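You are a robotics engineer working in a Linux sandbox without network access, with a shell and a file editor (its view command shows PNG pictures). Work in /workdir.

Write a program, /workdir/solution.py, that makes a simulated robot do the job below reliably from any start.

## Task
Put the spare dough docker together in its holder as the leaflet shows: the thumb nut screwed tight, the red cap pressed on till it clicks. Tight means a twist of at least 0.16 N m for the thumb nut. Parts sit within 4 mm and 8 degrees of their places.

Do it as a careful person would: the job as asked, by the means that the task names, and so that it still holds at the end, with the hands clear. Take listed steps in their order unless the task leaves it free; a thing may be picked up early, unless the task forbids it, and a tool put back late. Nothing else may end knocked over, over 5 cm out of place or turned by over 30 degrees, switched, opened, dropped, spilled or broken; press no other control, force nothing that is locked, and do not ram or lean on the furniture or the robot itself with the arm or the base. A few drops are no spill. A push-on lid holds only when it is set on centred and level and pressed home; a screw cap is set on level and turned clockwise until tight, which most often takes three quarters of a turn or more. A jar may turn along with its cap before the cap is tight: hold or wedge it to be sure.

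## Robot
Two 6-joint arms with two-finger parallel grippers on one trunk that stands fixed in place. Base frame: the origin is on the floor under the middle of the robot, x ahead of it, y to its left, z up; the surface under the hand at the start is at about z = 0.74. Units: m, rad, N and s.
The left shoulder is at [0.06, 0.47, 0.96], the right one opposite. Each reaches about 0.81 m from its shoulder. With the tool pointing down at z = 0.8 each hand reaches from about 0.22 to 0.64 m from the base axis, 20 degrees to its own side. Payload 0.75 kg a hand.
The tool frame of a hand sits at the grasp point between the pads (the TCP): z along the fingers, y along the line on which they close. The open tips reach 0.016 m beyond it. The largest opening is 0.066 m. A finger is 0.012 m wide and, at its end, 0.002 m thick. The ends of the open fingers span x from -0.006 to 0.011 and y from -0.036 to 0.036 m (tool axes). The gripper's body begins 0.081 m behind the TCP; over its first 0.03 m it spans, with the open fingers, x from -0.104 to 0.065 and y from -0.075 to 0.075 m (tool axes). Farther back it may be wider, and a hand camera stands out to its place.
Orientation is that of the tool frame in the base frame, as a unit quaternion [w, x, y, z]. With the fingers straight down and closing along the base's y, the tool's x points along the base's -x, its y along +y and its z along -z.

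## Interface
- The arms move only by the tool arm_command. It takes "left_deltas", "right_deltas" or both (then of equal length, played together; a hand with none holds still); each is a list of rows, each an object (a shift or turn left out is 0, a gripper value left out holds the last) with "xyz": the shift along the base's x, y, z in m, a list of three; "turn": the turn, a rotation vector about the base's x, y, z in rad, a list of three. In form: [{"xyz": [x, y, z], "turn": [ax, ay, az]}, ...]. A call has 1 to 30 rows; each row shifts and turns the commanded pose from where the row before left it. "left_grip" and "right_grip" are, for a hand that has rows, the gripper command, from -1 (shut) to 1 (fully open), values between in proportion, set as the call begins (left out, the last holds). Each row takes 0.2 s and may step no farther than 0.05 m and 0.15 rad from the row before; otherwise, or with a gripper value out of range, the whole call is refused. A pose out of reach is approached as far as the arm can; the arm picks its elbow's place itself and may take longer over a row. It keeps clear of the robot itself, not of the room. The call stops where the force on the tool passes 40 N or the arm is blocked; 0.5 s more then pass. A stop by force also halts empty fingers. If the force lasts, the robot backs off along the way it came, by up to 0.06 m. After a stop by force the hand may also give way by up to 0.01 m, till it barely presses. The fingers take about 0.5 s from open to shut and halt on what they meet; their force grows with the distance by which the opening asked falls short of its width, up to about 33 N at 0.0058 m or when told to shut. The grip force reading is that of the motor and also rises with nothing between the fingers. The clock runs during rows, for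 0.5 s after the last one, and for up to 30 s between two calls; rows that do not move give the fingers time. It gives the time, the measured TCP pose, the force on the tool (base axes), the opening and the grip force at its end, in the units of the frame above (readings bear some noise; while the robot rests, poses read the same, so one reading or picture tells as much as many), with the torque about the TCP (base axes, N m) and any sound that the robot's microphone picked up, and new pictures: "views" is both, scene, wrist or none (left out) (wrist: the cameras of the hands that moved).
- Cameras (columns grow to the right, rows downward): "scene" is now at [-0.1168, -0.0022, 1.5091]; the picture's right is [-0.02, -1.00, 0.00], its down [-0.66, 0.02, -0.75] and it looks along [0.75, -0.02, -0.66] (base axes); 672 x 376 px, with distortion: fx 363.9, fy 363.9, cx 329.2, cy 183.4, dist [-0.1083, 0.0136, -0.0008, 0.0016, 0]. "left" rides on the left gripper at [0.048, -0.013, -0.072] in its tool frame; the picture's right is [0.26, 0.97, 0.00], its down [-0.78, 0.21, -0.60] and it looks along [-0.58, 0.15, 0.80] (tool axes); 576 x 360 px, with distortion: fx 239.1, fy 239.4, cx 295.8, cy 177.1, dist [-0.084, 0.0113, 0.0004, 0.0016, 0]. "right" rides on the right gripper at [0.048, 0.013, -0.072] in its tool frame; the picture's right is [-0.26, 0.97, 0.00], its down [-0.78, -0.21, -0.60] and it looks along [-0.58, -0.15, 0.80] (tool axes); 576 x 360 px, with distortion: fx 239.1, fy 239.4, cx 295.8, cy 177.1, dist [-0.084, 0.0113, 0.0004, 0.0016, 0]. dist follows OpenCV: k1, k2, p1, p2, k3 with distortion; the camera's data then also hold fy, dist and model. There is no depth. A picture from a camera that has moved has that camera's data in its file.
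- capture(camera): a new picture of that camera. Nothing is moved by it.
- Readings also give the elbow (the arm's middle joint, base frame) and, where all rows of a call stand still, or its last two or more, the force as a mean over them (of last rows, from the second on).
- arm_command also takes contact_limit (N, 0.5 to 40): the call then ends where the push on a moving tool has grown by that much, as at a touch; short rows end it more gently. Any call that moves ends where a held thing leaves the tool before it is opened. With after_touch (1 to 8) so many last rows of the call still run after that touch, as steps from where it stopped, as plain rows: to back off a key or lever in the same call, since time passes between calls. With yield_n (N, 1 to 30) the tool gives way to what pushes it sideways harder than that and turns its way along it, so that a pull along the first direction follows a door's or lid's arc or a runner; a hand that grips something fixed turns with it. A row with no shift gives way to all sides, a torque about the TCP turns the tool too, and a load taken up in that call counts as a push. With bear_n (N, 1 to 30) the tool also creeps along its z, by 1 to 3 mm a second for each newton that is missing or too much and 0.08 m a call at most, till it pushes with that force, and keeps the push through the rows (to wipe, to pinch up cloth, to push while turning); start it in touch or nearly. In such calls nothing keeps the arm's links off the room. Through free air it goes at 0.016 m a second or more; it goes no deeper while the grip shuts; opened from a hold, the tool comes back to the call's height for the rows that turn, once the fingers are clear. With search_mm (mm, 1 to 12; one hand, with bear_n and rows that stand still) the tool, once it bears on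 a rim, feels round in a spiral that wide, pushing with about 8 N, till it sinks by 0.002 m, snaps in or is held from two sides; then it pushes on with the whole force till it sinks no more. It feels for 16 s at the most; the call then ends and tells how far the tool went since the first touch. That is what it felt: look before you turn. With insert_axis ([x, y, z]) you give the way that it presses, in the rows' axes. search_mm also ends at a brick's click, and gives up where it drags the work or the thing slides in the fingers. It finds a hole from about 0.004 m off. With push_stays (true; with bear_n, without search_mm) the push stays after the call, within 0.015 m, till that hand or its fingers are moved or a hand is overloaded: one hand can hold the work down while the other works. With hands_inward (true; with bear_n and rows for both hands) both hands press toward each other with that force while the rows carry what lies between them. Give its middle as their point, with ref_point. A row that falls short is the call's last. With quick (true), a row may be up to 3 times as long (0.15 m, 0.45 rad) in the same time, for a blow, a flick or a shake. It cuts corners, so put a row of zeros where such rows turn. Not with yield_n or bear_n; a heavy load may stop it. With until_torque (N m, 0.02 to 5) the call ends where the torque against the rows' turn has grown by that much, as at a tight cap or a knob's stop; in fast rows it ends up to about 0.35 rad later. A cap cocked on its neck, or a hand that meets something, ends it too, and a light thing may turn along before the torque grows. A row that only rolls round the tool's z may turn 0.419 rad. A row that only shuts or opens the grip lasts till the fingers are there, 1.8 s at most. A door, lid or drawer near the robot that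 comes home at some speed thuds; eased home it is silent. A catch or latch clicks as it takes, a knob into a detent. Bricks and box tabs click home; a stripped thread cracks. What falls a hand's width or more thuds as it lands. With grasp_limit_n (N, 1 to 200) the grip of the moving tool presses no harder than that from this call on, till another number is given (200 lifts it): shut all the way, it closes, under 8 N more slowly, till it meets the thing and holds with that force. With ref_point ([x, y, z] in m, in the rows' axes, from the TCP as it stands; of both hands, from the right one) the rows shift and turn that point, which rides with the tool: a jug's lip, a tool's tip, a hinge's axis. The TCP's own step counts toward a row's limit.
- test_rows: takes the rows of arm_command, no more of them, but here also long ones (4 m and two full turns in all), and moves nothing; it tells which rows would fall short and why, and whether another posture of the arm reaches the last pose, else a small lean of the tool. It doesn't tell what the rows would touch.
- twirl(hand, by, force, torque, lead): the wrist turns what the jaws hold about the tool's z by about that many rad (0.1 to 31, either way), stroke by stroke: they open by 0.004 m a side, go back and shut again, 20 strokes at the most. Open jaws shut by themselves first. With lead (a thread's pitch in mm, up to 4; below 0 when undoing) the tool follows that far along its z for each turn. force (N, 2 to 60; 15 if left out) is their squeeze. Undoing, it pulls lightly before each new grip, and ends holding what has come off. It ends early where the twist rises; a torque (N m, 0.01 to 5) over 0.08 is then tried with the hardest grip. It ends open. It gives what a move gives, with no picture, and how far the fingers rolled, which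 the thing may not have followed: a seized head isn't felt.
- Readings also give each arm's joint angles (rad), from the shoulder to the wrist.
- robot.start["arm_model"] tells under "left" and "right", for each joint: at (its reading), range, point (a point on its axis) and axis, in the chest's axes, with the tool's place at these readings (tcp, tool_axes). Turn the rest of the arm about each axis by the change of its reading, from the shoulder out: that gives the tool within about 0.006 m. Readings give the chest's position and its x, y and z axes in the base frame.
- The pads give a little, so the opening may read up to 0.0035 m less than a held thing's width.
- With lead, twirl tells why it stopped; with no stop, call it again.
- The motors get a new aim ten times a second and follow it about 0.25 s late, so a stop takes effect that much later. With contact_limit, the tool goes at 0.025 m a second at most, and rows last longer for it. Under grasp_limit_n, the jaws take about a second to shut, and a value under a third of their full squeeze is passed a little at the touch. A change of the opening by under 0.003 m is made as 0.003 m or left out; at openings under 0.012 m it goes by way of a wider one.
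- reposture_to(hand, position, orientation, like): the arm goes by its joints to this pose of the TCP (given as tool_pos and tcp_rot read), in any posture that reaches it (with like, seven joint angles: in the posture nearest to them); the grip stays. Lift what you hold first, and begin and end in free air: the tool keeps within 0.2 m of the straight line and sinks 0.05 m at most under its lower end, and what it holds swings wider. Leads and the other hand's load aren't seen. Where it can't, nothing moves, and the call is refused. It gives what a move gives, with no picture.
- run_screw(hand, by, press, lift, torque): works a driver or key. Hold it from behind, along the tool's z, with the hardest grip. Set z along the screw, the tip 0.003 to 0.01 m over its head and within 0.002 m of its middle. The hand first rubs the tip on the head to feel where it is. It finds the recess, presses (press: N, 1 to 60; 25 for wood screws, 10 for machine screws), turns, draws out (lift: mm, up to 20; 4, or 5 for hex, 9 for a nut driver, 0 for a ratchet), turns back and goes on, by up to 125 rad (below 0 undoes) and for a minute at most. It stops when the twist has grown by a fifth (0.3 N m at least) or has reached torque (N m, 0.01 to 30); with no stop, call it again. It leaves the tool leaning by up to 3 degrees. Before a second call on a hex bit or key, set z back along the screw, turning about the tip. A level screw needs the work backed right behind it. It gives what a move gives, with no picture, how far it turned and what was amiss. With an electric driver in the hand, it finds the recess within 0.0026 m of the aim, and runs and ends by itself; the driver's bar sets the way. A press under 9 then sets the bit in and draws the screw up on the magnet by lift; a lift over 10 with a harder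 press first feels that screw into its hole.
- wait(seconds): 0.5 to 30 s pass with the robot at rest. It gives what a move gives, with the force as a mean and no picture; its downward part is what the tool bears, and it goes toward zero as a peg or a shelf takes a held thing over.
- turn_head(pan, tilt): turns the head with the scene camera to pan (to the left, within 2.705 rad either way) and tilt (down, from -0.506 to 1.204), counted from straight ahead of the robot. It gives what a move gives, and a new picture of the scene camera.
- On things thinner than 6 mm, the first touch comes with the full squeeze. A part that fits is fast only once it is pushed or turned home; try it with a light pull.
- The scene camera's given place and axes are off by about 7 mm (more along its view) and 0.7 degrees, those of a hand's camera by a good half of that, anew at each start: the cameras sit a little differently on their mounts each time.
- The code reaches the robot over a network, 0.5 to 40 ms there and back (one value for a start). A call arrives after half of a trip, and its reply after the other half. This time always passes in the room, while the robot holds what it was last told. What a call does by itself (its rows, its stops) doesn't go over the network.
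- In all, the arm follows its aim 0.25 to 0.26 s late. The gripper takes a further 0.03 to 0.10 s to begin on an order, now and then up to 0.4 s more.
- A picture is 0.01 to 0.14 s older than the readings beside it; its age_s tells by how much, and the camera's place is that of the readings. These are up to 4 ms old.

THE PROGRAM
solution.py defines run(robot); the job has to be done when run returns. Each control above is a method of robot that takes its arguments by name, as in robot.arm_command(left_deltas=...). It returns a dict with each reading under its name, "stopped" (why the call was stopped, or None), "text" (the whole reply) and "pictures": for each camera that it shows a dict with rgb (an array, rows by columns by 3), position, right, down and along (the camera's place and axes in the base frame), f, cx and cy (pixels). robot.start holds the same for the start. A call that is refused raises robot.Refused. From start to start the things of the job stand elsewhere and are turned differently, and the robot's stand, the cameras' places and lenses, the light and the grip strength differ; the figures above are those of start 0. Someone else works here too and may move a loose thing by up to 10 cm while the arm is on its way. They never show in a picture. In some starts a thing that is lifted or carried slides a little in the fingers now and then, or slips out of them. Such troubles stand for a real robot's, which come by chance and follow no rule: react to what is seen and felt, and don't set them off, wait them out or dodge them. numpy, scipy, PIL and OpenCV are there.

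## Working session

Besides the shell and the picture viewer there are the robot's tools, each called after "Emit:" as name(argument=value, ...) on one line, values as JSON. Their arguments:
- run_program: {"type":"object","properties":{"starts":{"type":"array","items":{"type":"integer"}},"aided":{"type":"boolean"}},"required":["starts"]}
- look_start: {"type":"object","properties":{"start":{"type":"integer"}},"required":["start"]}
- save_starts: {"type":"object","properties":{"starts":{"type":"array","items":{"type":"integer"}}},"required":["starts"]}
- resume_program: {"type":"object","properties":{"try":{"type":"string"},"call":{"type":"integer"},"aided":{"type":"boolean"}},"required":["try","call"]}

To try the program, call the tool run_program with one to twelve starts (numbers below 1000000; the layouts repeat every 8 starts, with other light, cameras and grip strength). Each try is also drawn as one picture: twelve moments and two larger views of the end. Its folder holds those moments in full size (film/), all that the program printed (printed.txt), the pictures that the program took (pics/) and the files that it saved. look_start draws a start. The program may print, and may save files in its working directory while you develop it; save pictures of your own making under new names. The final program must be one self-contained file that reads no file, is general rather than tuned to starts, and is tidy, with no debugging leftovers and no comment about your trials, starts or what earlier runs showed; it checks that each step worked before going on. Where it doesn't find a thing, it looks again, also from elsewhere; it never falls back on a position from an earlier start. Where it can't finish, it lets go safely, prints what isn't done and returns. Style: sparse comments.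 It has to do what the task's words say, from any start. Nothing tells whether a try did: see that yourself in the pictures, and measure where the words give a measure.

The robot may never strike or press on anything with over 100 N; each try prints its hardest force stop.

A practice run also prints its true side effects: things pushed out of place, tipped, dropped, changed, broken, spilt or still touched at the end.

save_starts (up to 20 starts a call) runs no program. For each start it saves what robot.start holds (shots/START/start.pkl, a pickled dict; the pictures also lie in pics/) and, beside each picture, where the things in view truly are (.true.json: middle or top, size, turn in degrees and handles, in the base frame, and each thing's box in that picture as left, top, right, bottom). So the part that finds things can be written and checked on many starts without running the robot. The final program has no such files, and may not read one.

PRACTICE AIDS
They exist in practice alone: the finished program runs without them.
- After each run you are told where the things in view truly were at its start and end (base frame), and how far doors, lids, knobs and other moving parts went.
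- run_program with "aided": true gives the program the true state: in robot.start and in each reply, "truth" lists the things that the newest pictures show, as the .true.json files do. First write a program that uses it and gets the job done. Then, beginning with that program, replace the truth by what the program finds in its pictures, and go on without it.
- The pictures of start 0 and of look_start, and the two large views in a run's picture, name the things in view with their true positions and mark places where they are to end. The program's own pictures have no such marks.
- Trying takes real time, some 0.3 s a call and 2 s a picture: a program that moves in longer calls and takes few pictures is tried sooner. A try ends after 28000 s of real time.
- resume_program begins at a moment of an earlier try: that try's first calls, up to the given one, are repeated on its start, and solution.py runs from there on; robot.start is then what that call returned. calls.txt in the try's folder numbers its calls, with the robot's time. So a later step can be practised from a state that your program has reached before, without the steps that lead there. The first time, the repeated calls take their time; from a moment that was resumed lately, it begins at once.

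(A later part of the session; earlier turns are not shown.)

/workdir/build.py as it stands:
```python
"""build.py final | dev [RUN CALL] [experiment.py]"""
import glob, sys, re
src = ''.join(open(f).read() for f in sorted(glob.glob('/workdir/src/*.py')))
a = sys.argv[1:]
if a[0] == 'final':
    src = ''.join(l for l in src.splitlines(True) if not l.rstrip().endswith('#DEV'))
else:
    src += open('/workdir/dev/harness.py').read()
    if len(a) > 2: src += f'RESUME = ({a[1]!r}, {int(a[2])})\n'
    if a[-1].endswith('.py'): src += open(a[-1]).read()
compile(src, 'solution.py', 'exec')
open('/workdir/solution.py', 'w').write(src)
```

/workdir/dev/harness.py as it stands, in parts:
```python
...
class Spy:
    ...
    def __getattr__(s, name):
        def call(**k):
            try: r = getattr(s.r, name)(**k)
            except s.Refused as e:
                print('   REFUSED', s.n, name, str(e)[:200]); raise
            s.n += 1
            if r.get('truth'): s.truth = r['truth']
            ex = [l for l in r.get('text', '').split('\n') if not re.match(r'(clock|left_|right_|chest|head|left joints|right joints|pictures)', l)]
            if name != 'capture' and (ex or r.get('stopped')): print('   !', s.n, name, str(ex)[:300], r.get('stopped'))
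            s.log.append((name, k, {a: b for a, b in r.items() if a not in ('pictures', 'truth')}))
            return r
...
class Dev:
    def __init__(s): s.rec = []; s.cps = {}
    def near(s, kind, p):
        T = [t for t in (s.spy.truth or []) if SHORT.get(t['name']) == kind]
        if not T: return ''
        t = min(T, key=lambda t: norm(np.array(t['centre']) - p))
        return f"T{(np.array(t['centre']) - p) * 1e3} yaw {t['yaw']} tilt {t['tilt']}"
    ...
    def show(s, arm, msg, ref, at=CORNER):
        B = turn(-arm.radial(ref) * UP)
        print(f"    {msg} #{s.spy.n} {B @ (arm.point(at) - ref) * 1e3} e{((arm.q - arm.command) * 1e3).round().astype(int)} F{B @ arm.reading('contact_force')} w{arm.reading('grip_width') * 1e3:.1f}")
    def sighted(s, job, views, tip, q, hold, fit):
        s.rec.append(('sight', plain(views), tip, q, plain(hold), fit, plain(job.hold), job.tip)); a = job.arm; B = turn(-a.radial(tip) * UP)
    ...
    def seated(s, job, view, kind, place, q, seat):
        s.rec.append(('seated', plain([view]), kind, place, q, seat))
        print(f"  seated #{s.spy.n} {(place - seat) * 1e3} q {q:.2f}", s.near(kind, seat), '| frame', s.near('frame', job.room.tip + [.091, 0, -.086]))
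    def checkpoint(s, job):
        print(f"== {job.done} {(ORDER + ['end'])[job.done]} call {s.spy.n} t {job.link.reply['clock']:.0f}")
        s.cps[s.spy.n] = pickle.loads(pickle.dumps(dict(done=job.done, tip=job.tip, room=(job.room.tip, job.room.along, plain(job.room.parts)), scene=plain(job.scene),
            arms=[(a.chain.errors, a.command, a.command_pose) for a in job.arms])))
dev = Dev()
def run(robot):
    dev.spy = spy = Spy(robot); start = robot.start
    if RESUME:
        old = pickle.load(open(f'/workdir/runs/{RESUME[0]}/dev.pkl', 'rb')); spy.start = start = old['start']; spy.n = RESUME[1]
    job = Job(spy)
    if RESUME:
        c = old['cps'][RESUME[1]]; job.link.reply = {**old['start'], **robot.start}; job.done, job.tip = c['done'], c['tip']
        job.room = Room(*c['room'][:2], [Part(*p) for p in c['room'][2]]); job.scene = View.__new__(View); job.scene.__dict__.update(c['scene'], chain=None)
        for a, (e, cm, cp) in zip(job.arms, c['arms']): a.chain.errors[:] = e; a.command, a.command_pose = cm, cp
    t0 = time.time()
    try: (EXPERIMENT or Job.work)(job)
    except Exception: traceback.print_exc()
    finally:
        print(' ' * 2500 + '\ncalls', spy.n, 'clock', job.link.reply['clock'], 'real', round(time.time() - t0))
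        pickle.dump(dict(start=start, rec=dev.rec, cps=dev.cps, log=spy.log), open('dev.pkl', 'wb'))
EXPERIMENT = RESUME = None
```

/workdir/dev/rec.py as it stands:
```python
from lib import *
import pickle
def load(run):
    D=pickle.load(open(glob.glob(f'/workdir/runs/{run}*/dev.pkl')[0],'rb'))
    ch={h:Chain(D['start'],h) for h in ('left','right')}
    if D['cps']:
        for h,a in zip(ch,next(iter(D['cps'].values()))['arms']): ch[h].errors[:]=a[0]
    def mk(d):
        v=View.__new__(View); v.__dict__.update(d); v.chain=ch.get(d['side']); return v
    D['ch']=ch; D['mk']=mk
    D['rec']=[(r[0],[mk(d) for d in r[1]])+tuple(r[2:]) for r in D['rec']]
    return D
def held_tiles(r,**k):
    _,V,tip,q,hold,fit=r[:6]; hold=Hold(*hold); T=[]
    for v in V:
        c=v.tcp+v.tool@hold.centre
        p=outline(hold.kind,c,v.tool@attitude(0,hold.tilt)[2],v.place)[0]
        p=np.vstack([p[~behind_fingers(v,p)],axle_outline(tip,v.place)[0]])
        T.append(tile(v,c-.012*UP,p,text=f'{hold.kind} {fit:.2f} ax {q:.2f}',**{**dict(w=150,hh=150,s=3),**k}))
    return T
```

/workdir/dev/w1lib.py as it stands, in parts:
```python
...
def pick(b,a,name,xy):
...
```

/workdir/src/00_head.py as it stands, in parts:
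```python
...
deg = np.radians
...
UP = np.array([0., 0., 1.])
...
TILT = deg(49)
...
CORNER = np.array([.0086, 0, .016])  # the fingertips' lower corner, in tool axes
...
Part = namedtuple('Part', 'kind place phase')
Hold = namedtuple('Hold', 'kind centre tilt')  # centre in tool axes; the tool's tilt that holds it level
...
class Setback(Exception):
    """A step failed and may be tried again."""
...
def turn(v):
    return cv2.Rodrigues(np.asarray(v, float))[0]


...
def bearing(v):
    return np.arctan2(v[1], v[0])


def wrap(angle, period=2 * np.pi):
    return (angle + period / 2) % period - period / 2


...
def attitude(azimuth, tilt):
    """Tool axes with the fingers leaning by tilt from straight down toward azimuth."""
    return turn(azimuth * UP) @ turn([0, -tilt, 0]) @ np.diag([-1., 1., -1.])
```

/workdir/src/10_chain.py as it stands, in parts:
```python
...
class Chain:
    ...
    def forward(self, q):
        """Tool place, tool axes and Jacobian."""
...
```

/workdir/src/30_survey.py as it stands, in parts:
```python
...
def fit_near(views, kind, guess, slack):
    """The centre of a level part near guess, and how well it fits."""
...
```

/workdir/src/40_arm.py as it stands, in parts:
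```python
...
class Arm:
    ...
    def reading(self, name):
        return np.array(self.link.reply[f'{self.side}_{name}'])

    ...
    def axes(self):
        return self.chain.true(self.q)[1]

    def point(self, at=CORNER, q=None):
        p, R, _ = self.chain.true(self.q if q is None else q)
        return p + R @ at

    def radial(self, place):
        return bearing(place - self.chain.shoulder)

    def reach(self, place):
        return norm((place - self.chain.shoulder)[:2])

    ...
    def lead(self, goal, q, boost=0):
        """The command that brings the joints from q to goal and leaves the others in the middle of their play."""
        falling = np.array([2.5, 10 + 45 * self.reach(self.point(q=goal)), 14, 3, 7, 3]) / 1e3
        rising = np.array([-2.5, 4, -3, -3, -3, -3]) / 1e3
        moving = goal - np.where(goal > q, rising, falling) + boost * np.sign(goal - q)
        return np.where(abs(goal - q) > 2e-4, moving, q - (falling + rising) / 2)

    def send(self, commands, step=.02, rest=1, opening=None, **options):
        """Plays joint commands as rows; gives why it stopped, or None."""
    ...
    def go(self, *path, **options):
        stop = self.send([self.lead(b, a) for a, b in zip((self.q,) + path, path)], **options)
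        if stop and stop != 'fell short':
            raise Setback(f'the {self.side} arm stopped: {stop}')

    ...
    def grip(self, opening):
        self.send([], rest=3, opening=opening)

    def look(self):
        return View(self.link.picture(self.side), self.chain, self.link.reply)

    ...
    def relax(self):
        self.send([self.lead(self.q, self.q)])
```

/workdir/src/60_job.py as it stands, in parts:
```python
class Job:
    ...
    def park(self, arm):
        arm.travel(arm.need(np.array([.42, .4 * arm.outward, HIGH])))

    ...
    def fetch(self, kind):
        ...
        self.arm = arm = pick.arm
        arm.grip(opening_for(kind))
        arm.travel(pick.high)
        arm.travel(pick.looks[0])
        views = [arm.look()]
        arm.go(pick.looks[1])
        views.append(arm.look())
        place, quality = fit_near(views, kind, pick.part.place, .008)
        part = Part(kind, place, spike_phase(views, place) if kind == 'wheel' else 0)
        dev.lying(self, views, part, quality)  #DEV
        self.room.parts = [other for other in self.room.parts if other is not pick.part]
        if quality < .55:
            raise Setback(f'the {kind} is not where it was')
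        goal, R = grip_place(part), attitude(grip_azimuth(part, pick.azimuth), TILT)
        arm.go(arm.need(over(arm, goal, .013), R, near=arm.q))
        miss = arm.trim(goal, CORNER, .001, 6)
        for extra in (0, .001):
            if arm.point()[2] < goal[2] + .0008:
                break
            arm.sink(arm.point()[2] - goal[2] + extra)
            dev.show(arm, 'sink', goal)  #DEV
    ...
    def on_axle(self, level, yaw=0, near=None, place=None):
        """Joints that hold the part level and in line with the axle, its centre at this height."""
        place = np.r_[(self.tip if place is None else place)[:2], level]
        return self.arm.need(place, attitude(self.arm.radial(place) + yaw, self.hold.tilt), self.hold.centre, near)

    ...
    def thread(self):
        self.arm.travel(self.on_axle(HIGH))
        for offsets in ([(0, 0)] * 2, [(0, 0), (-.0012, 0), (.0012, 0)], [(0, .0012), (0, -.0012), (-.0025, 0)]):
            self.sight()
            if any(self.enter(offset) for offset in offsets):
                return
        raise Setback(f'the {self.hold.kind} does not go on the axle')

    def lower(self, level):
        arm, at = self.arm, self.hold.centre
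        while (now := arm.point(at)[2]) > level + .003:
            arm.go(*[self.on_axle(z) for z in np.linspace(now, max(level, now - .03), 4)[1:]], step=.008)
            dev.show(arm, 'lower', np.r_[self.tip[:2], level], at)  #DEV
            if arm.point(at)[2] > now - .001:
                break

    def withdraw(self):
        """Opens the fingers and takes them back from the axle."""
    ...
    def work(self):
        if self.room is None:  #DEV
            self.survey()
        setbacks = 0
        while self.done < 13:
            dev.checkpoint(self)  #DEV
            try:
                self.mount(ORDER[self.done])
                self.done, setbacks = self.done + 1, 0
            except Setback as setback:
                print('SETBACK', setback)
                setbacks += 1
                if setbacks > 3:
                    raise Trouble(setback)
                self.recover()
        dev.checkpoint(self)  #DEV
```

View /tmp/m.png

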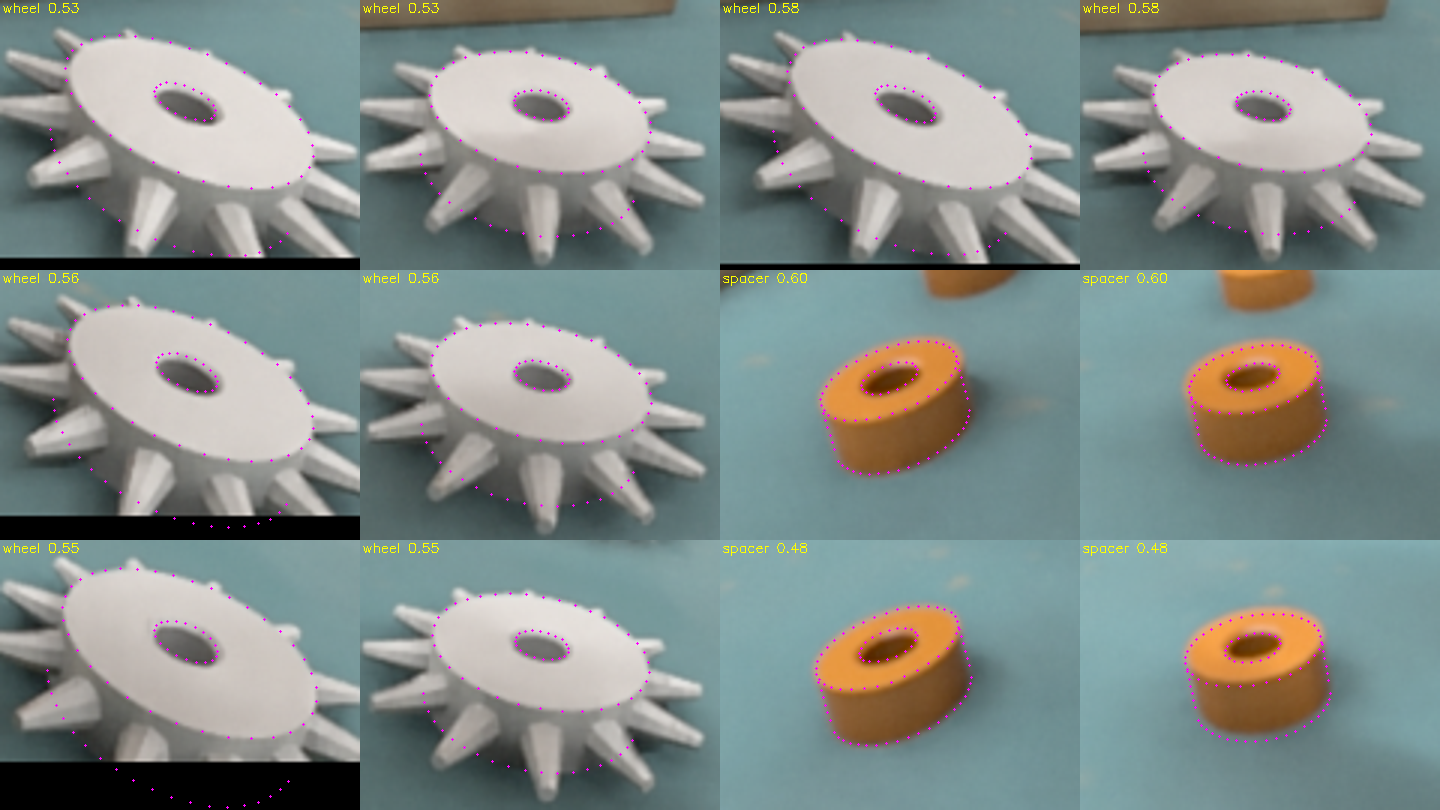

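```bash
cd /workdir && python3 - <<'EOF'
p='src/60_job.py'; s=open(p).read()
s=s.replace("""        part = Part(kind, place, spike""","""        ray, sunk = place - views[1].place, place[2] - pick.part.place[2]
        place = place - ray / ray[2] * (sunk - np.clip(sunk, -.0015, .0015))
        part = Part(kind, place, spike""").replace("if quality < .55:\n            raise Setback(f'the {kind} is not where","if quality < .38:\n            raise Setback(f'the {kind} is not where")
s=s.replace("while self.done < 13:","while self.done < 13:")
open(p,'w').write(s)
p='dev/harness.py'; s=open(p).read()
s=s.replace("print('   REFUSED', s.n, name, str(e)[:200]); raise","s.n += 1; s.log.append((name, k, s.log[-1][2])); print('   REFUSED', s.n, name, str(e)[:200]); raise")
s=s.replace("        B = turn(-arm.radial(ref) * UP)\n","        B = turn(-arm.radial(ref) * UP)\n        s.st.append((arm.side, arm.q, arm.command, arm.reading('contact_force'), arm.reading('ft_torque')))\n")
s=s.replace("s.rec = []; s.cps = {}","s.rec = []; s.cps = {}; s.st = []").replace("log=spy.log)","log=spy.log, st=dev.st)")
s=s.replace(" w{arm.reading('grip_width') * 1e3:.1f}\")"," Tz{arm.reading('ft_torque')[2]:.2f} w{arm.reading('grip_width') * 1e3:.1f}\")")
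open(p,'w').write(s)
EOF
cat > dev/x1.py <<'EOF'
def EXPERIMENT(job):
    job.fetch('nut'); job.thread()
    seat = job.seat('nut'); arm = job.arm
    job.lower(seat[2] + .007)
    catch = arm.point(job.hold.centre)[2]
    print('catch', catch, arm.side, arm.reach(job.tip))
    def truth():
        arm.look(); T = [t for t in dev.spy.truth if t['name'] == 'thumb nut']
        print('   truth', T and (T[0]['centre'], T[0]['yaw'], T[0]['tilt']), dev.near('frame', job.room.tip + [.091, 0, -.086]))
    def arc(level, a, b):
        path = [arm.q]
        for yaw in np.linspace(a, b, int(abs(a - b) / deg(10)) + 2): path.append(job.on_axle(level, yaw, path[-1]))
        return path[1:]
    def yaw_now(): return wrap(bearing(arm.axes[:, 2]) - arm.radial(job.tip))
    S = deg(55); turned = 0; stops = 0
    for stroke in range(26):
        level = max(seat[2] - .001, catch - .00125 * turned / 2 / np.pi)
        y0 = yaw_now()
        path = arc(level - .006, y0, -S)
        stop = arm.send([arm.lead(b, a) for a, b in zip([arm.q] + path, path)], until_torque=.25)
        turned += y0 - yaw_now()
        dev.show(arm, f'stroke {stroke} {np.degrees(y0):.0f}>{np.degrees(yaw_now()):.0f} sum {np.degrees(turned):.0f} {stop}', np.r_[job.tip[:2], level], job.hold.centre)
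        if stop or stroke % 4 == 0 or stroke > 17: truth()
        stops += bool(stop)
        if stroke == 0: job.hold = Hold('nut', CORNER + np.array([-.001, 0, .0065]) @ attitude(0, TILT), TILT)
        arm.relax(); arm.grip(.044)
        if stops == 3: break
        arm.go(*arc(level, yaw_now(), S))
        dev.show(arm, 'open', np.r_[job.tip[:2], level], job.hold.centre)
        arm.grip(0)
    arm.go(*arc(level, yaw_now(), 0))
    view = job.withdraw()
    place, q = fit_near([view], 'nut', seat, .002); dev.seated(job, view, 'nut', place, q, seat)
    job.park(arm); job.done += 1; dev.checkpoint(job)
EOF
python3 build.py dev 016_start8 476 dev/x1.py; tail -3 runs/016_start8/calls.txt | cut -c1-200
```

```text
474 547.3 s arm_command
475 548.1 s reposture_to
476 549.6 s reposture_to
```

Emit:
resume_program(try="016_start8", call=482, aided=true)

```text
refused: call: 1 to 476 in that try
```

```bash
cd /workdir && sed -i "s/s.n += 1; s.log.append((name, k, s.log\[-1\]\[2\])); print('   REFUSED'/print('   REFUSED'/" dev/harness.py && python3 build.py dev 016_start8 476 dev/x1.py
```

```text
(no output)
```

Emit:
resume_program(try="016_start8", call=476, aided=true)

```text
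start 8: the program ran to its end; ended at 1386 s after 227 calls; force stops 0; side effects: none; picture: runs/017_start8/film.png
truly, at the start (base frame, m): brass bush middle [0.665, -0.129, 0.744], turned -69.0 degrees; spiked wheel middle [0.421, 0.05, 0.745], turned -72.0 degrees; wheel spacer middle [0.48, -0.126, 0.744], turned -65.0 degrees; spiked wheel middle [0.421, 0.158, 0.745], turned -59.0 degrees; wheel spacer middle [0.548, -0.141, 0.744], turned -106.0 degrees; spiked wheel middle [0.475, 0.254, 0.745], turned -92.0 degrees; wheel spacer middle [0.518, -0.361, 0.744], turned -82.0 degrees; spiked wheel middle [0.525, 0.021, 0.745], turned -48.0 degrees; wheel spacer middle [0.535, -0.207, 0.744], turned -79.0 degrees; spiked wheel middle [0.563, 0.134, 0.745], turned -75.0 degrees; wheel spacer middle [0.59, -0.275, 0.744], turned -83.0 degrees; spiked wheel middle [0.6, 0.237, 0.745], turned -36.0 degrees; brass bush middle [0.607, -0.228, 0.744], turned -76.0 degrees; thumb nut middle [0.356, -0.3, 0.746], turned -129.0 degrees; axle cap middle [0.547, -0.299, 0.748], turned -114.0 degrees; docker frame middle [0.626, -0.07, 0.838], turned -90.0 degrees
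truly, at the end (base frame, m): brass bush middle [0.536, -0.069, 0.893], turned -94.0 degrees; spiked wheel middle [0.536, -0.069, 0.809], turned -65.0 degrees; wheel spacer middle [0.536, -0.07, 0.799], turned -68.0 degrees; spiked wheel middle [0.535, -0.069, 0.79], turned -66.0 degrees; wheel spacer middle [0.536, -0.069, 0.874], turned -116.0 degrees; spiked wheel middle [0.536, -0.069, 0.827], turned -126.0 degrees; wheel spacer middle [0.536, -0.069, 0.856], turned -61.0 degrees; spiked wheel middle [0.536, -0.069, 0.865], turned -63.0 degrees; wheel spacer middle [0.536, -0.069, 0.818], turned -70.0 degrees; spiked wheel middle [0.536, -0.069, 0.884], turned -90.0 degrees; wheel spacer middle [0.536, -0.069, 0.837], turned -66.0 degrees; spiked wheel middle [0.536, -0.069, 0.846], turned -66.0 degrees; thumb nut middle [0.536, -0.069, 0.906], turned -121.0 degrees; axle cap middle [0.547, -0.299, 0.748], turned -114.0 degrees; docker frame middle [0.626, -0.07, 0.838], turned -91.0 degrees
                                                                                                                                                                                                                                                                                                                                                                                                                                                                                                                                                                                                                                                                                                                                                                                                                                                                                                                                                                                                                                                                                                                                                                                                                                                                                                                                                                                                                                        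                                                                                                                                                                                                                                                                                                                                                                                                                                                                                                                                                                                                                                                                                                                                                                                                                                                                                                                                                                                                                                                                                                                          
calls 703 clock 1385.7 real 7210
```

```bash
cd /workdir && grep -v '^ *$' runs/017_start8/printed.txt | grep -v "open #" | sed -E 's/  +/ /g' | cut -c1-170; uptime
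```

```text
 lying #483 right [ 360.1 -298.9 745.7] d[ 0.5 0.3 -0.3] ph 0.0 q 0.69 yaw -0 clr 4 T[-4.1 -1.1 0.3] yaw -129.0 tilt 0
 sink #487 [-0.4 -0.3 -0.2] e[-2 6 5 -6 -1 2] F[-3.8 -0. 6.7] Tz-0.08 w42.8
 shut (trim [0.4 0.6]) #489 [-0. -1.3 -0.3] e[ 0 15 4 7 5 -3] F[-1.6 -0.4 -0.7] Tz0.01 w28.5
 sight #496 tip [539.8 -68.8 923.5] d[-0.1 -2.1 -0. ] q 0.72 hold [ 4.8 -0. 12.2] 45.7 d[-0. -0. 0.] 0.2 q 0.79 T[-4.2 -1.2 0.2] yaw -117.0 tilt 1
 above (trim [-0. 0.3]) #499 [ 0.2 -0.3 5.1] e[ 0 21 7 14 2 -17] F[2.9 0.4 0.2] Tz0.01 w28.5
 enter #500 [-0.2 -0.3 -6. ] e[ 0 5 7 0 -2 0] F[-0.5 0.5 1.4] Tz0.01 w28.5
 lower #501 [0. 0.8 1.7] e[ 2 1 -1 -5 5 0] F[-1.4 0.2 6.3] Tz0.00 w28.5
catch 0.913188372036076 right 0.6252620360913628
 stroke 0 -0>-54 sum 54 None #502 [ 1. 1.9 -0.3] e[ 0 -1 6 0 1 -22] F[-7.3 -1.6 5.3] Tz0.15 w28.3
 truth ([0.536, -0.068, 0.913], -176.0, 1) T[-4.5 -1.3 0. ] yaw -91.0 tilt 1
 stroke 1 55>-55 sum 164 None #510 [-0.6 4.3 -4.4] e[ 4 0 16 -2 -2 -9] F[-7.7 -1.3 4.7] Tz0.13 w29.0
 stroke 2 55>-55 sum 274 None #517 [-0.1 3.9 -2.9] e[ 4 -1 14 -3 -1 -17] F[-10.2 -1. 3.8] Tz0.11 w28.3
 stroke 3 55>-55 sum 384 None #524 [-0.1 3.6 -2.9] e[ 4 -1 16 -5 -2 -7] F[-6.7 -2.4 3.2] Tz0.11 w28.5
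 stroke 4 55>-55 sum 494 None #531 [-0.4 4.2 -4. ] e[ 4 3 6 5 6 -19] F[-10.3 -0.3 4.2] Tz0.12 w28.8
 truth ([0.536, -0.068, 0.911], 111.0, 1) T[-4.5 -1.3 0. ] yaw -91.0 tilt 1
 stroke 5 55>-54 sum 603 None #539 [-0.2 3.8 -2.5] e[ 4 -6 23 -7 -8 -10] F[-7.9 -0.9 5.1] Tz0.09 w28.3
 stroke 6 55>-55 sum 713 None #546 [ 0.1 3.8 -3. ] e[ 4 5 2 2 8 -16] F[-11.7 -1.3 4.6] Tz0.14 w29.0
 stroke 7 55>-54 sum 823 None #553 [-0.2 4. -2.3] e[ 4 -3 15 -3 -1 -17] F[-10.9 -0.8 4.7] Tz0.10 w28.3
 stroke 8 56>-54 sum 933 None #560 [ 0.1 3.1 -2.4] e[ 2 -3 16 -3 -5 -15] F[-7.2 -0.6 4.6] Tz0.08 w28.3
 truth ([0.536, -0.068, 0.91], 34.0, 1) T[-4.5 -1.3 0. ] yaw -91.0 tilt 1
 stroke 9 55>-55 sum 1043 None #568 [-0.4 4.1 -3.5] e[ 4 2 8 1 5 -13] F[-9.4 -0.9 3.7] Tz0.11 w29.0
 stroke 10 55>-55 sum 1153 None #575 [-0.2 4.6 -2.1] e[ 5 -1 12 -3 2 -19] F[-12.2 -0.5 4.5] Tz0.11 w28.3
 stroke 11 55>-55 sum 1262 None #582 [-0. 3.1 -3.1] e[ 3 -2 16 -5 -3 -8] F[-8. 0.1 3.6] Tz0.16 w28.5
 stroke 12 55>-55 sum 1372 None #589 [-0.3 3.7 -3. ] e[ 4 -2 16 -5 -2 -9] F[-6.4 -0.6 4.3] Tz0.14 w29.0
 truth ([0.536, -0.068, 0.908], -42.0, 1) T[-4.5 -1.3 0. ] yaw -91.0 tilt 1
 stroke 13 55>-55 sum 1482 None #597 [-0.4 4.5 -4.2] e[ 4 3 7 4 5 -19] F[-13.5 0.4 4.7] Tz0.07 w28.3
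 stroke 14 55>-54 sum 1592 None #604 [-0.3 3.6 -3.6] e[ 4 -4 24 -9 -8 -3] F[-6.1 -1.1 3.4] Tz0.16 w28.8
 stroke 15 55>-54 sum 1702 None #611 [-0.4 3.6 -4.1] e[ 3 -2 19 0 -6 -14] F[-7.1 -0.7 3.6] Tz0.12 w28.8
 stroke 16 55>-55 sum 1811 None #618 [-0.4 2.6 -3.3] e[ 2 -3 21 -7 -5 -5] F[-5.4 -1.8 3.3] Tz0.10 w28.3
 truth ([0.535, -0.069, 0.907], -119.0, 0) T[-4.5 -1.3 0. ] yaw -91.0 tilt 0
 stroke 17 55>-55 sum 1921 None #626 [ 0.1 3.5 -3.4] e[ 3 0 13 -1 -2 -15] F[-11.3 -0.9 5.1] Tz0.08 w28.8
 stroke 18 55>-54 sum 2031 None #633 [-0.7 3.6 -2.5] e[ 4 -10 31 -10 -13 -6] F[-7.3 -0.7 3.9] Tz0.16 w28.5
 truth ([0.536, -0.068, 0.906], 26.0, 0) T[-4.5 -1.3 0. ] yaw -91.0 tilt 1
 stroke 19 55>-55 sum 2141 None #641 [ 0. 3.6 -3.6] e[ 5 3 9 -6 4 -9] F[-11.3 -1.6 4.8] Tz0.10 w28.5
 truth ([0.536, -0.068, 0.906], -86.0, 1) T[-4.5 -1.3 0. ] yaw -91.0 tilt 1
 stroke 20 55>-55 sum 2250 None #649 [ 1.4 -1.4 -3.6] e[ -4 0 18 -13 -11 -8] F[-4. -1.8 1.9] Tz0.37 w28.3
 truth ([0.535, -0.069, 0.906], -122.0, 0) T[-4.5 -2.3 0. ] yaw -91.0 tilt 0
 stroke 21 55>-55 sum 2360 None #657 [ 1.4 -1.1 -3.7] e[ -5 4 6 -2 -2 -18] F[-4.5 -2. 2. ] Tz0.35 w28.3
 truth ([0.535, -0.069, 0.906], -122.0, 0) T[-4.5 -2.3 0. ] yaw -91.0 tilt 0
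 stroke 22 55>-55 sum 2470 None #665 [ 1.3 -1.5 -3.7] e[ -6 1 13 -1 -9 -20] F[-4.4 -2.9 2.6] Tz0.34 w28.3
 truth ([0.535, -0.069, 0.906], -122.0, 0) T[-4.5 -2.3 0. ] yaw -91.0 tilt 0
 stroke 23 55>-55 sum 2580 None #673 [ 0.7 -0.7 -5. ] e[ -4 1 18 -5 -10 -7] F[-3.9 -1.8 1.4] Tz0.33 w28.3
 truth ([0.535, -0.07, 0.906], -122.0, 0) T[-4.5 -2.3 0. ] yaw -91.0 tilt 0
 stroke 24 55>-54 sum 2689 None #681 [ 0.8 -0.4 -4.7] e[ -4 -2 23 -7 -15 -9] F[-4.7 -0.5 2.1] Tz0.33 w28.3
 truth ([0.535, -0.069, 0.906], -122.0, 0) T[-4.5 -2.3 0. ] yaw -91.0 tilt 0
 stroke 25 55>-55 sum 2799 None #689 [ 0.7 -1.3 -5.4] e[ -6 3 13 2 -7 -10] F[-4.8 -2.8 1.1] Tz0.33 w28.1
 truth ([0.535, -0.07, 0.906], -122.0, 0) T[-4.5 -2.3 0. ] yaw -91.0 tilt 0
 seated #702 [0.3 1.6 0.7] q 0.91 T[-3.8 -0.2 1.5] yaw -121.0 tilt 0 | frame T[-4.5 -1.3 0. ] yaw -91.0 tilt 0
== 14 cap call 703 t 1386
calls 703 clock 1385.7 real 7210
 21:19:56 up  4:14,  0 users,  load average: 0.02, 0.01, 0.00
```

```bash
cd /workdir
ls runs/017_start8/ | head; sed -n '25,50p' runs/017_start8/calls.txt | cut -c1-100; ls -l --time-style=full-iso runs/017_start8/pics | awk '{print $7,$9}' | grep png | head -40; python3 - <<'EOF'
import pickle
D=pickle.load(open('/workdir/runs/017_start8/dev.pkl','rb'))
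t=None
for i,(n,k,r) in enumerate(D['log'][24:44]):
    print(i,n,len(k.get('right_deltas',[])),{a:b for a,b in k.items() if 'deltas' not in a},r['clock'],r['right_ft_torque'])
print(D['log'][33][2]['text'])
EOF
```

```text
calls.txt
dev.pkl
film
film.png
pics
printed.txt
solution.py
25 25.5 s reposture_to
26 25.5 s capture
27 27.9 s reposture_to
28 28.0 s capture
29 29.4 s reposture_to
30 29.4 s capture
31 30.6 s reposture_to
32 30.7 s capture
33 32.2 s reposture_to
34 32.2 s capture
35 34.4 s reposture_to
36 39.5 s capture
37 41.4 s arm_command
38 43.0 s reposture_to
39 45.1 s reposture_to
40 45.1 s capture
41 46.5 s arm_command
42 46.5 s capture
43 48.0 s arm_command
44 49.0 s arm_command
45 49.9 s arm_command
46 50.8 s arm_command
47 51.8 s arm_command
48 52.7 s arm_command
49 54.1 s arm_command
50 55.4 s arm_command
00:00:00.000000000 526_scene.png
00:00:00.000000000 530_right.png
00:00:00.000000000 532_right.png
00:00:00.000000000 543_right.png
00:00:00.000000000 545_right.png
00:00:00.000000000 553_right.png
00:00:00.000000000 585_right.png
00:00:00.000000000 617_right.png
00:00:00.000000000 648_right.png
00:00:00.000000000 680_right.png
00:00:00.000000000 696_right.png
00:00:00.000000000 704_right.png
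00:00:00.000000000 713_right.png
00:00:00.000000000 721_right.png
00:00:00.000000000 730_right.png
00:00:00.000000000 738_right.png
00:00:00.000000000 747_right.png
00:00:00.000000000 755_right.png
00:00:00.000000000 765_right.png
0 arm_command 5 {} 576.4 [-0.2, 0.17, 0.0]
1 arm_command 29 {'until_torque': 0.25} 585.6 [-0.15, -0.14, 0.15]Traceback (most recent call last):
  File "<stdin>", line 5, in <module>
KeyError: 'clock'
```

```bash
cd /workdir && python3 - <<'EOF'
import pickle
D=pickle.load(open('/workdir/runs/017_start8/dev.pkl','rb'))
t=None
for i,(n,k,r) in list(enumerate(D['log']))[24:42]:
    print(i,n,len(k.get('right_deltas',[])),{a:b for a,b in k.items() if 'deltas' not in a},r.get('clock'),r.get('right_ft_torque'))
print([ (r['clock'],r['right_ft_torque'][2]) for n,k,r in D['log'][165:] if 'until_torque' in k])
EOF
cat runs/017_start8/printed.txt | grep "open #" | sed -E 's/  +/ /g' | head -5
```

```text
24 arm_command 5 {} 576.4 [-0.2, 0.17, 0.0]
25 arm_command 29 {'until_torque': 0.25} 585.6 [-0.15, -0.14, 0.15]
26 capture 0 {'camera': 'right'} None None
27 arm_command 2 {} 586.6 [-0.14, -0.05, -0.02]
28 arm_command 3 {'right_grip': 0.33333333333333326} 587.9 [-0.05, -0.05, 0.01]
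29 arm_command 30 {} 594.6 [0.01, -0.12, 0.01]
30 arm_command 27 {} 600.5 [0.07, -0.03, -0.09]
31 arm_command 3 {'right_grip': -1.0} 601.8 [0.17, -0.02, -0.11]
32 arm_command 30 {'until_torque': 0.25} 608.4 [-0.02, 0.0, 0.02]
33 arm_command 29 {'until_torque': 0.25} 615.5 [-0.02, -0.11, 0.13]
34 arm_command 2 {} 616.5 [-0.18, -0.1, -0.12]
35 arm_command 3 {'right_grip': 0.33333333333333326} 617.6 [-0.05, -0.03, -0.09]
36 arm_command 30 {} 624.1 [0.03, -0.09, -0.04]
37 arm_command 26 {} 629.9 [0.05, -0.06, -0.1]
38 arm_command 3 {'right_grip': -1.0} 631.2 [-0.02, -0.07, -0.1]
39 arm_command 30 {'until_torque': 0.25} 637.8 [0.01, -0.03, 0.01]
40 arm_command 29 {'until_torque': 0.25} 644.9 [-0.13, -0.12, 0.11]
41 arm_command 2 {} 645.8 [-0.19, -0.04, -0.15]
[(1190.8, 0.47), (1198.6, 0.37), (1221.5, 0.48), (1228.8, 0.35), (1251.9, 0.48), (1260.0, 0.34), (1284.1, 0.47), (1291.4, 0.33), (1315.1, 0.48), (1322.9, 0.33), (1348.2, 0.42), (1355.5, 0.33)]
 open #507 [-1.2 -0.7 -3.8] e[ 2 6 19 -3 -5 3] F[-6.7 2.1 -0.6] Tz-0.09 w44.4
 open #514 [-0.6 -0.5 -2.9] e[ 4 2 23 -4 -12 1] F[-6.6 1.1 0.2] Tz-0.10 w43.9
 open #521 [-0.1 -0.6 -2.6] e[ 3 10 7 -4 1 5] F[-6.4 1.2 1.2] Tz-0.10 w44.4
 open #528 [-1.5 -2. -3.7] e[ 0 4 23 0 -6 -4] F[-6.6 2. -0.8] Tz-0.12 w43.5
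 open #536 [-1.4 0.6 -2.7] e[ 5 -1 28 -1 -12 0] F[-6.3 1.9 -0.2] Tz-0.12 w43.7
```

```bash
cd /workdir && cat > /tmp/a.py <<'EOF'
import sys; sys.path.insert(0,'/workdir/dev')
from rec import *
D=load('017'); X=[];Y=[]
for side,q,cmd,F,T in D['st']:
    p,R,J=D['ch'][side].forward(q); X.append(q-cmd); Y.append(J.T@np.r_[F,T])
X=np.array(X);Y=np.array(Y)
for j in range(6):
    a,b=np.polyfit(X[:,j],Y[:,j],1); print(j,round(a,1),round(b,2),'res',np.std(Y[:,j]-a*X[:,j]-b).round(3),'sd',Y[:,j].std().round(3), 'e sd',(X[:,j].std()*1e3).round(1))
EOF
python3 /tmp/a.py; ls runs/ ; grep -l snap runs/*/printed.txt
```

```text
0 107.9 0.0 res 0.756 sd 0.816 e sd 2.9
1 135.8 -1.33 res 0.901 sd 1.136 e sd 5.1
2 28.3 0.27 res 0.648 sd 0.676 e sd 6.8
3 2.1 -0.18 res 0.149 sd 0.149 e sd 4.3
4 18.5 1.17 res 0.53 sd 0.538 e sd 5.0
5 6.4 -0.01 res 0.037 sd 0.068 e sd 8.8
002_start2
003_start0
004_start0
005_start8
006_start8
007_start8
008_start8
009_start8
010_start8
011_start8
012_start8
013_start16
013_start17
013_start18
013_start19
013_start20
013_start21
013_start22
013_start23
014_start17
014_start18
014_start19
014_start21
014_start23
015_start8
016_start8
016_start9
017_start8
runs/012_start8/printed.txt
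```

```bash
cd /workdir && grep -n -B12 -A22 snap runs/012_start8/printed.txt | cut -c1-220 | head -60; ls runs/012_start8
```

```text
14-tilt 0.4846198261282306
15-sink #20 true [-0.3 -0.   1.1] e [ 0.  6.  6. -3.  0.  2.] F=[-0.1, 0.6, 1.8] T=[-0.02, -0.01, 0.03] w=0.0145 gf=25.8
16-sink #21 true [-0.2 -0.9 -2. ] e [  0.   3.   7. -11.   1.   8.] F=[-1.9, -1.0, 0.8] T=[0.05, -0.05, -0.02] w=0.0145 gf=26.1
17-sink #22 true [-0.4 -0.8 -5.1] e [ 1.  4.  7. -3. -2.  4.] F=[-0.2, -0.1, 1.9] T=[0.04, 0.05, -0.03] w=0.0145 gf=26.4
18-sink #23 true [-0.5 -1.  -8.4] e [ 1.  5.  5. -9.  4.  7.] F=[-0.8, 0.1, 2.2] T=[-0.04, 0.02, -0.02] w=0.0145 gf=26.0
19-   truth ('axle cap', [0.536, -0.07, 0.924], 'yaw', -93.0, 'tilt', 2)
20-   truth ('docker frame', [0.626, -0.07, 0.838], 'yaw', -90.0, 'tilt', 0)
21-push 1 #26 true [ 0.2  1.3 -9. ] e [ 4.  0. -2. -2. -1.  5.] F=[-1.0, -0.1, 9.3] T=[-0.06, 0.12, 0.0] w=0.0145 gf=26.4
22-push 2 #27 true [ 0.6  1.6 -9. ] e [  5.  -8.  -6. -10.   6.   8.] F=[-4.0, -3.4, 10.4] T=[-0.07, 0.1, -0.02] w=0.0145 gf=25.9
23-   truth ('axle cap', [0.536, -0.068, 0.924], 'yaw', -93.0, 'tilt', 0)
24-   truth ('docker frame', [0.626, -0.07, 0.838], 'yaw', -90.0, 'tilt', 1)
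25-push 3 #29 true [ 1.   2.  -9.4] e [  5. -16.  -8. -13.  10.  10.] F=[-9.5, -6.7, 14.3] T=[-0.07, 0.05, 0.07] w=0.0145 gf=25.8
26:   ! 30 arm_command ['heard: snap'] None
27-push 4 #30 true [  1.2   2.3 -10.7] e [  5. -24.  -9. -11.  11.   8.] F=[-10.9, -8.5, 16.3] T=[-0.07, 0.05, 0.04] w=0.0145 gf=25.6
28-   truth ('axle cap', [0.536, -0.068, 0.923], 'yaw', -93.0, 'tilt', 3)
29-   truth ('docker frame', [0.626, -0.07, 0.838], 'yaw', -91.0, 'tilt', 1)
30-push 5 #32 true [  1.6   2.9 -11.4] e [  5. -32.  -9.  -8.  10.   6.] F=[-12.8, -10.0, 19.8] T=[-0.06, 0.07, 0.02] w=0.0145 gf=26.6
31-push 6 #33 true [  3.1   4.  -14. ] e [  5. -34. -14. -10.   9.  11.] F=[-11.5, -8.5, 20.5] T=[-0.04, 0.03, 0.03] w=0.0145 gf=25.9
32-   truth ('axle cap', [0.536, -0.067, 0.923], 'yaw', -94.0, 'tilt', 3)
33-   truth ('docker frame', [0.626, -0.07, 0.838], 'yaw', -91.0, 'tilt', 1)
34-push 7 #35 true [  4.4   5.  -16.9] e [  4. -36. -15.  -5.   3.   5.] F=[-8.8, -5.4, 19.2] T=[-0.08, 0.04, 0.01] w=0.0143 gf=26.2
35-push 8 #36 true [  5.6   6.  -22. ] e [  4. -35. -18.  -3.  -1.   2.] F=[-4.6, -2.4, 18.6] T=[-0.01, 0.03, 0.06] w=0.014 gf=26.1
36-   truth ('axle cap', [0.536, -0.068, 0.923], 'yaw', -95.0, 'tilt', 1)
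37-   truth ('docker frame', [0.626, -0.07, 0.838], 'yaw', -91.0, 'tilt', 1)
38-push 9 #38 true [  7.6   4.4 -33.3] e [ -0. -25. -20.  10.  -2. -12.] F=[1.3, 0.5, 16.4] T=[-0.02, 0.06, -0.03] w=0.0108 gf=25.6
39-push 10 #39 true [  7.6   6.8 -34.5] e [ -1. -30. -24. -26.  -2.  26.] F=[-1.1, -1.3, 17.5] T=[-0.01, 0.08, 0.01] w=0.0103 gf=25.9
40-   truth ('axle cap', [0.535, -0.069, 0.923], 'yaw', -95.0, 'tilt', 0)
41-   truth ('docker frame', [0.626, -0.07, 0.838], 'yaw', -90.0, 'tilt', 0)
42-push 11 #41 true [  7.7   7.2 -44.5] e [  3. -23. -25.  -5.  -3.   5.] F=[0.1, 0.1, 16.1] T=[0.22, -0.32, -0.02] w=0.0078 gf=25.5
43-   truth ('axle cap', [0.535, -0.068, 0.923], 'yaw', -96.0, 'tilt', 0)
calls.txt
film
film.png
log.pkl
pics
printed.txt
solution.py
```

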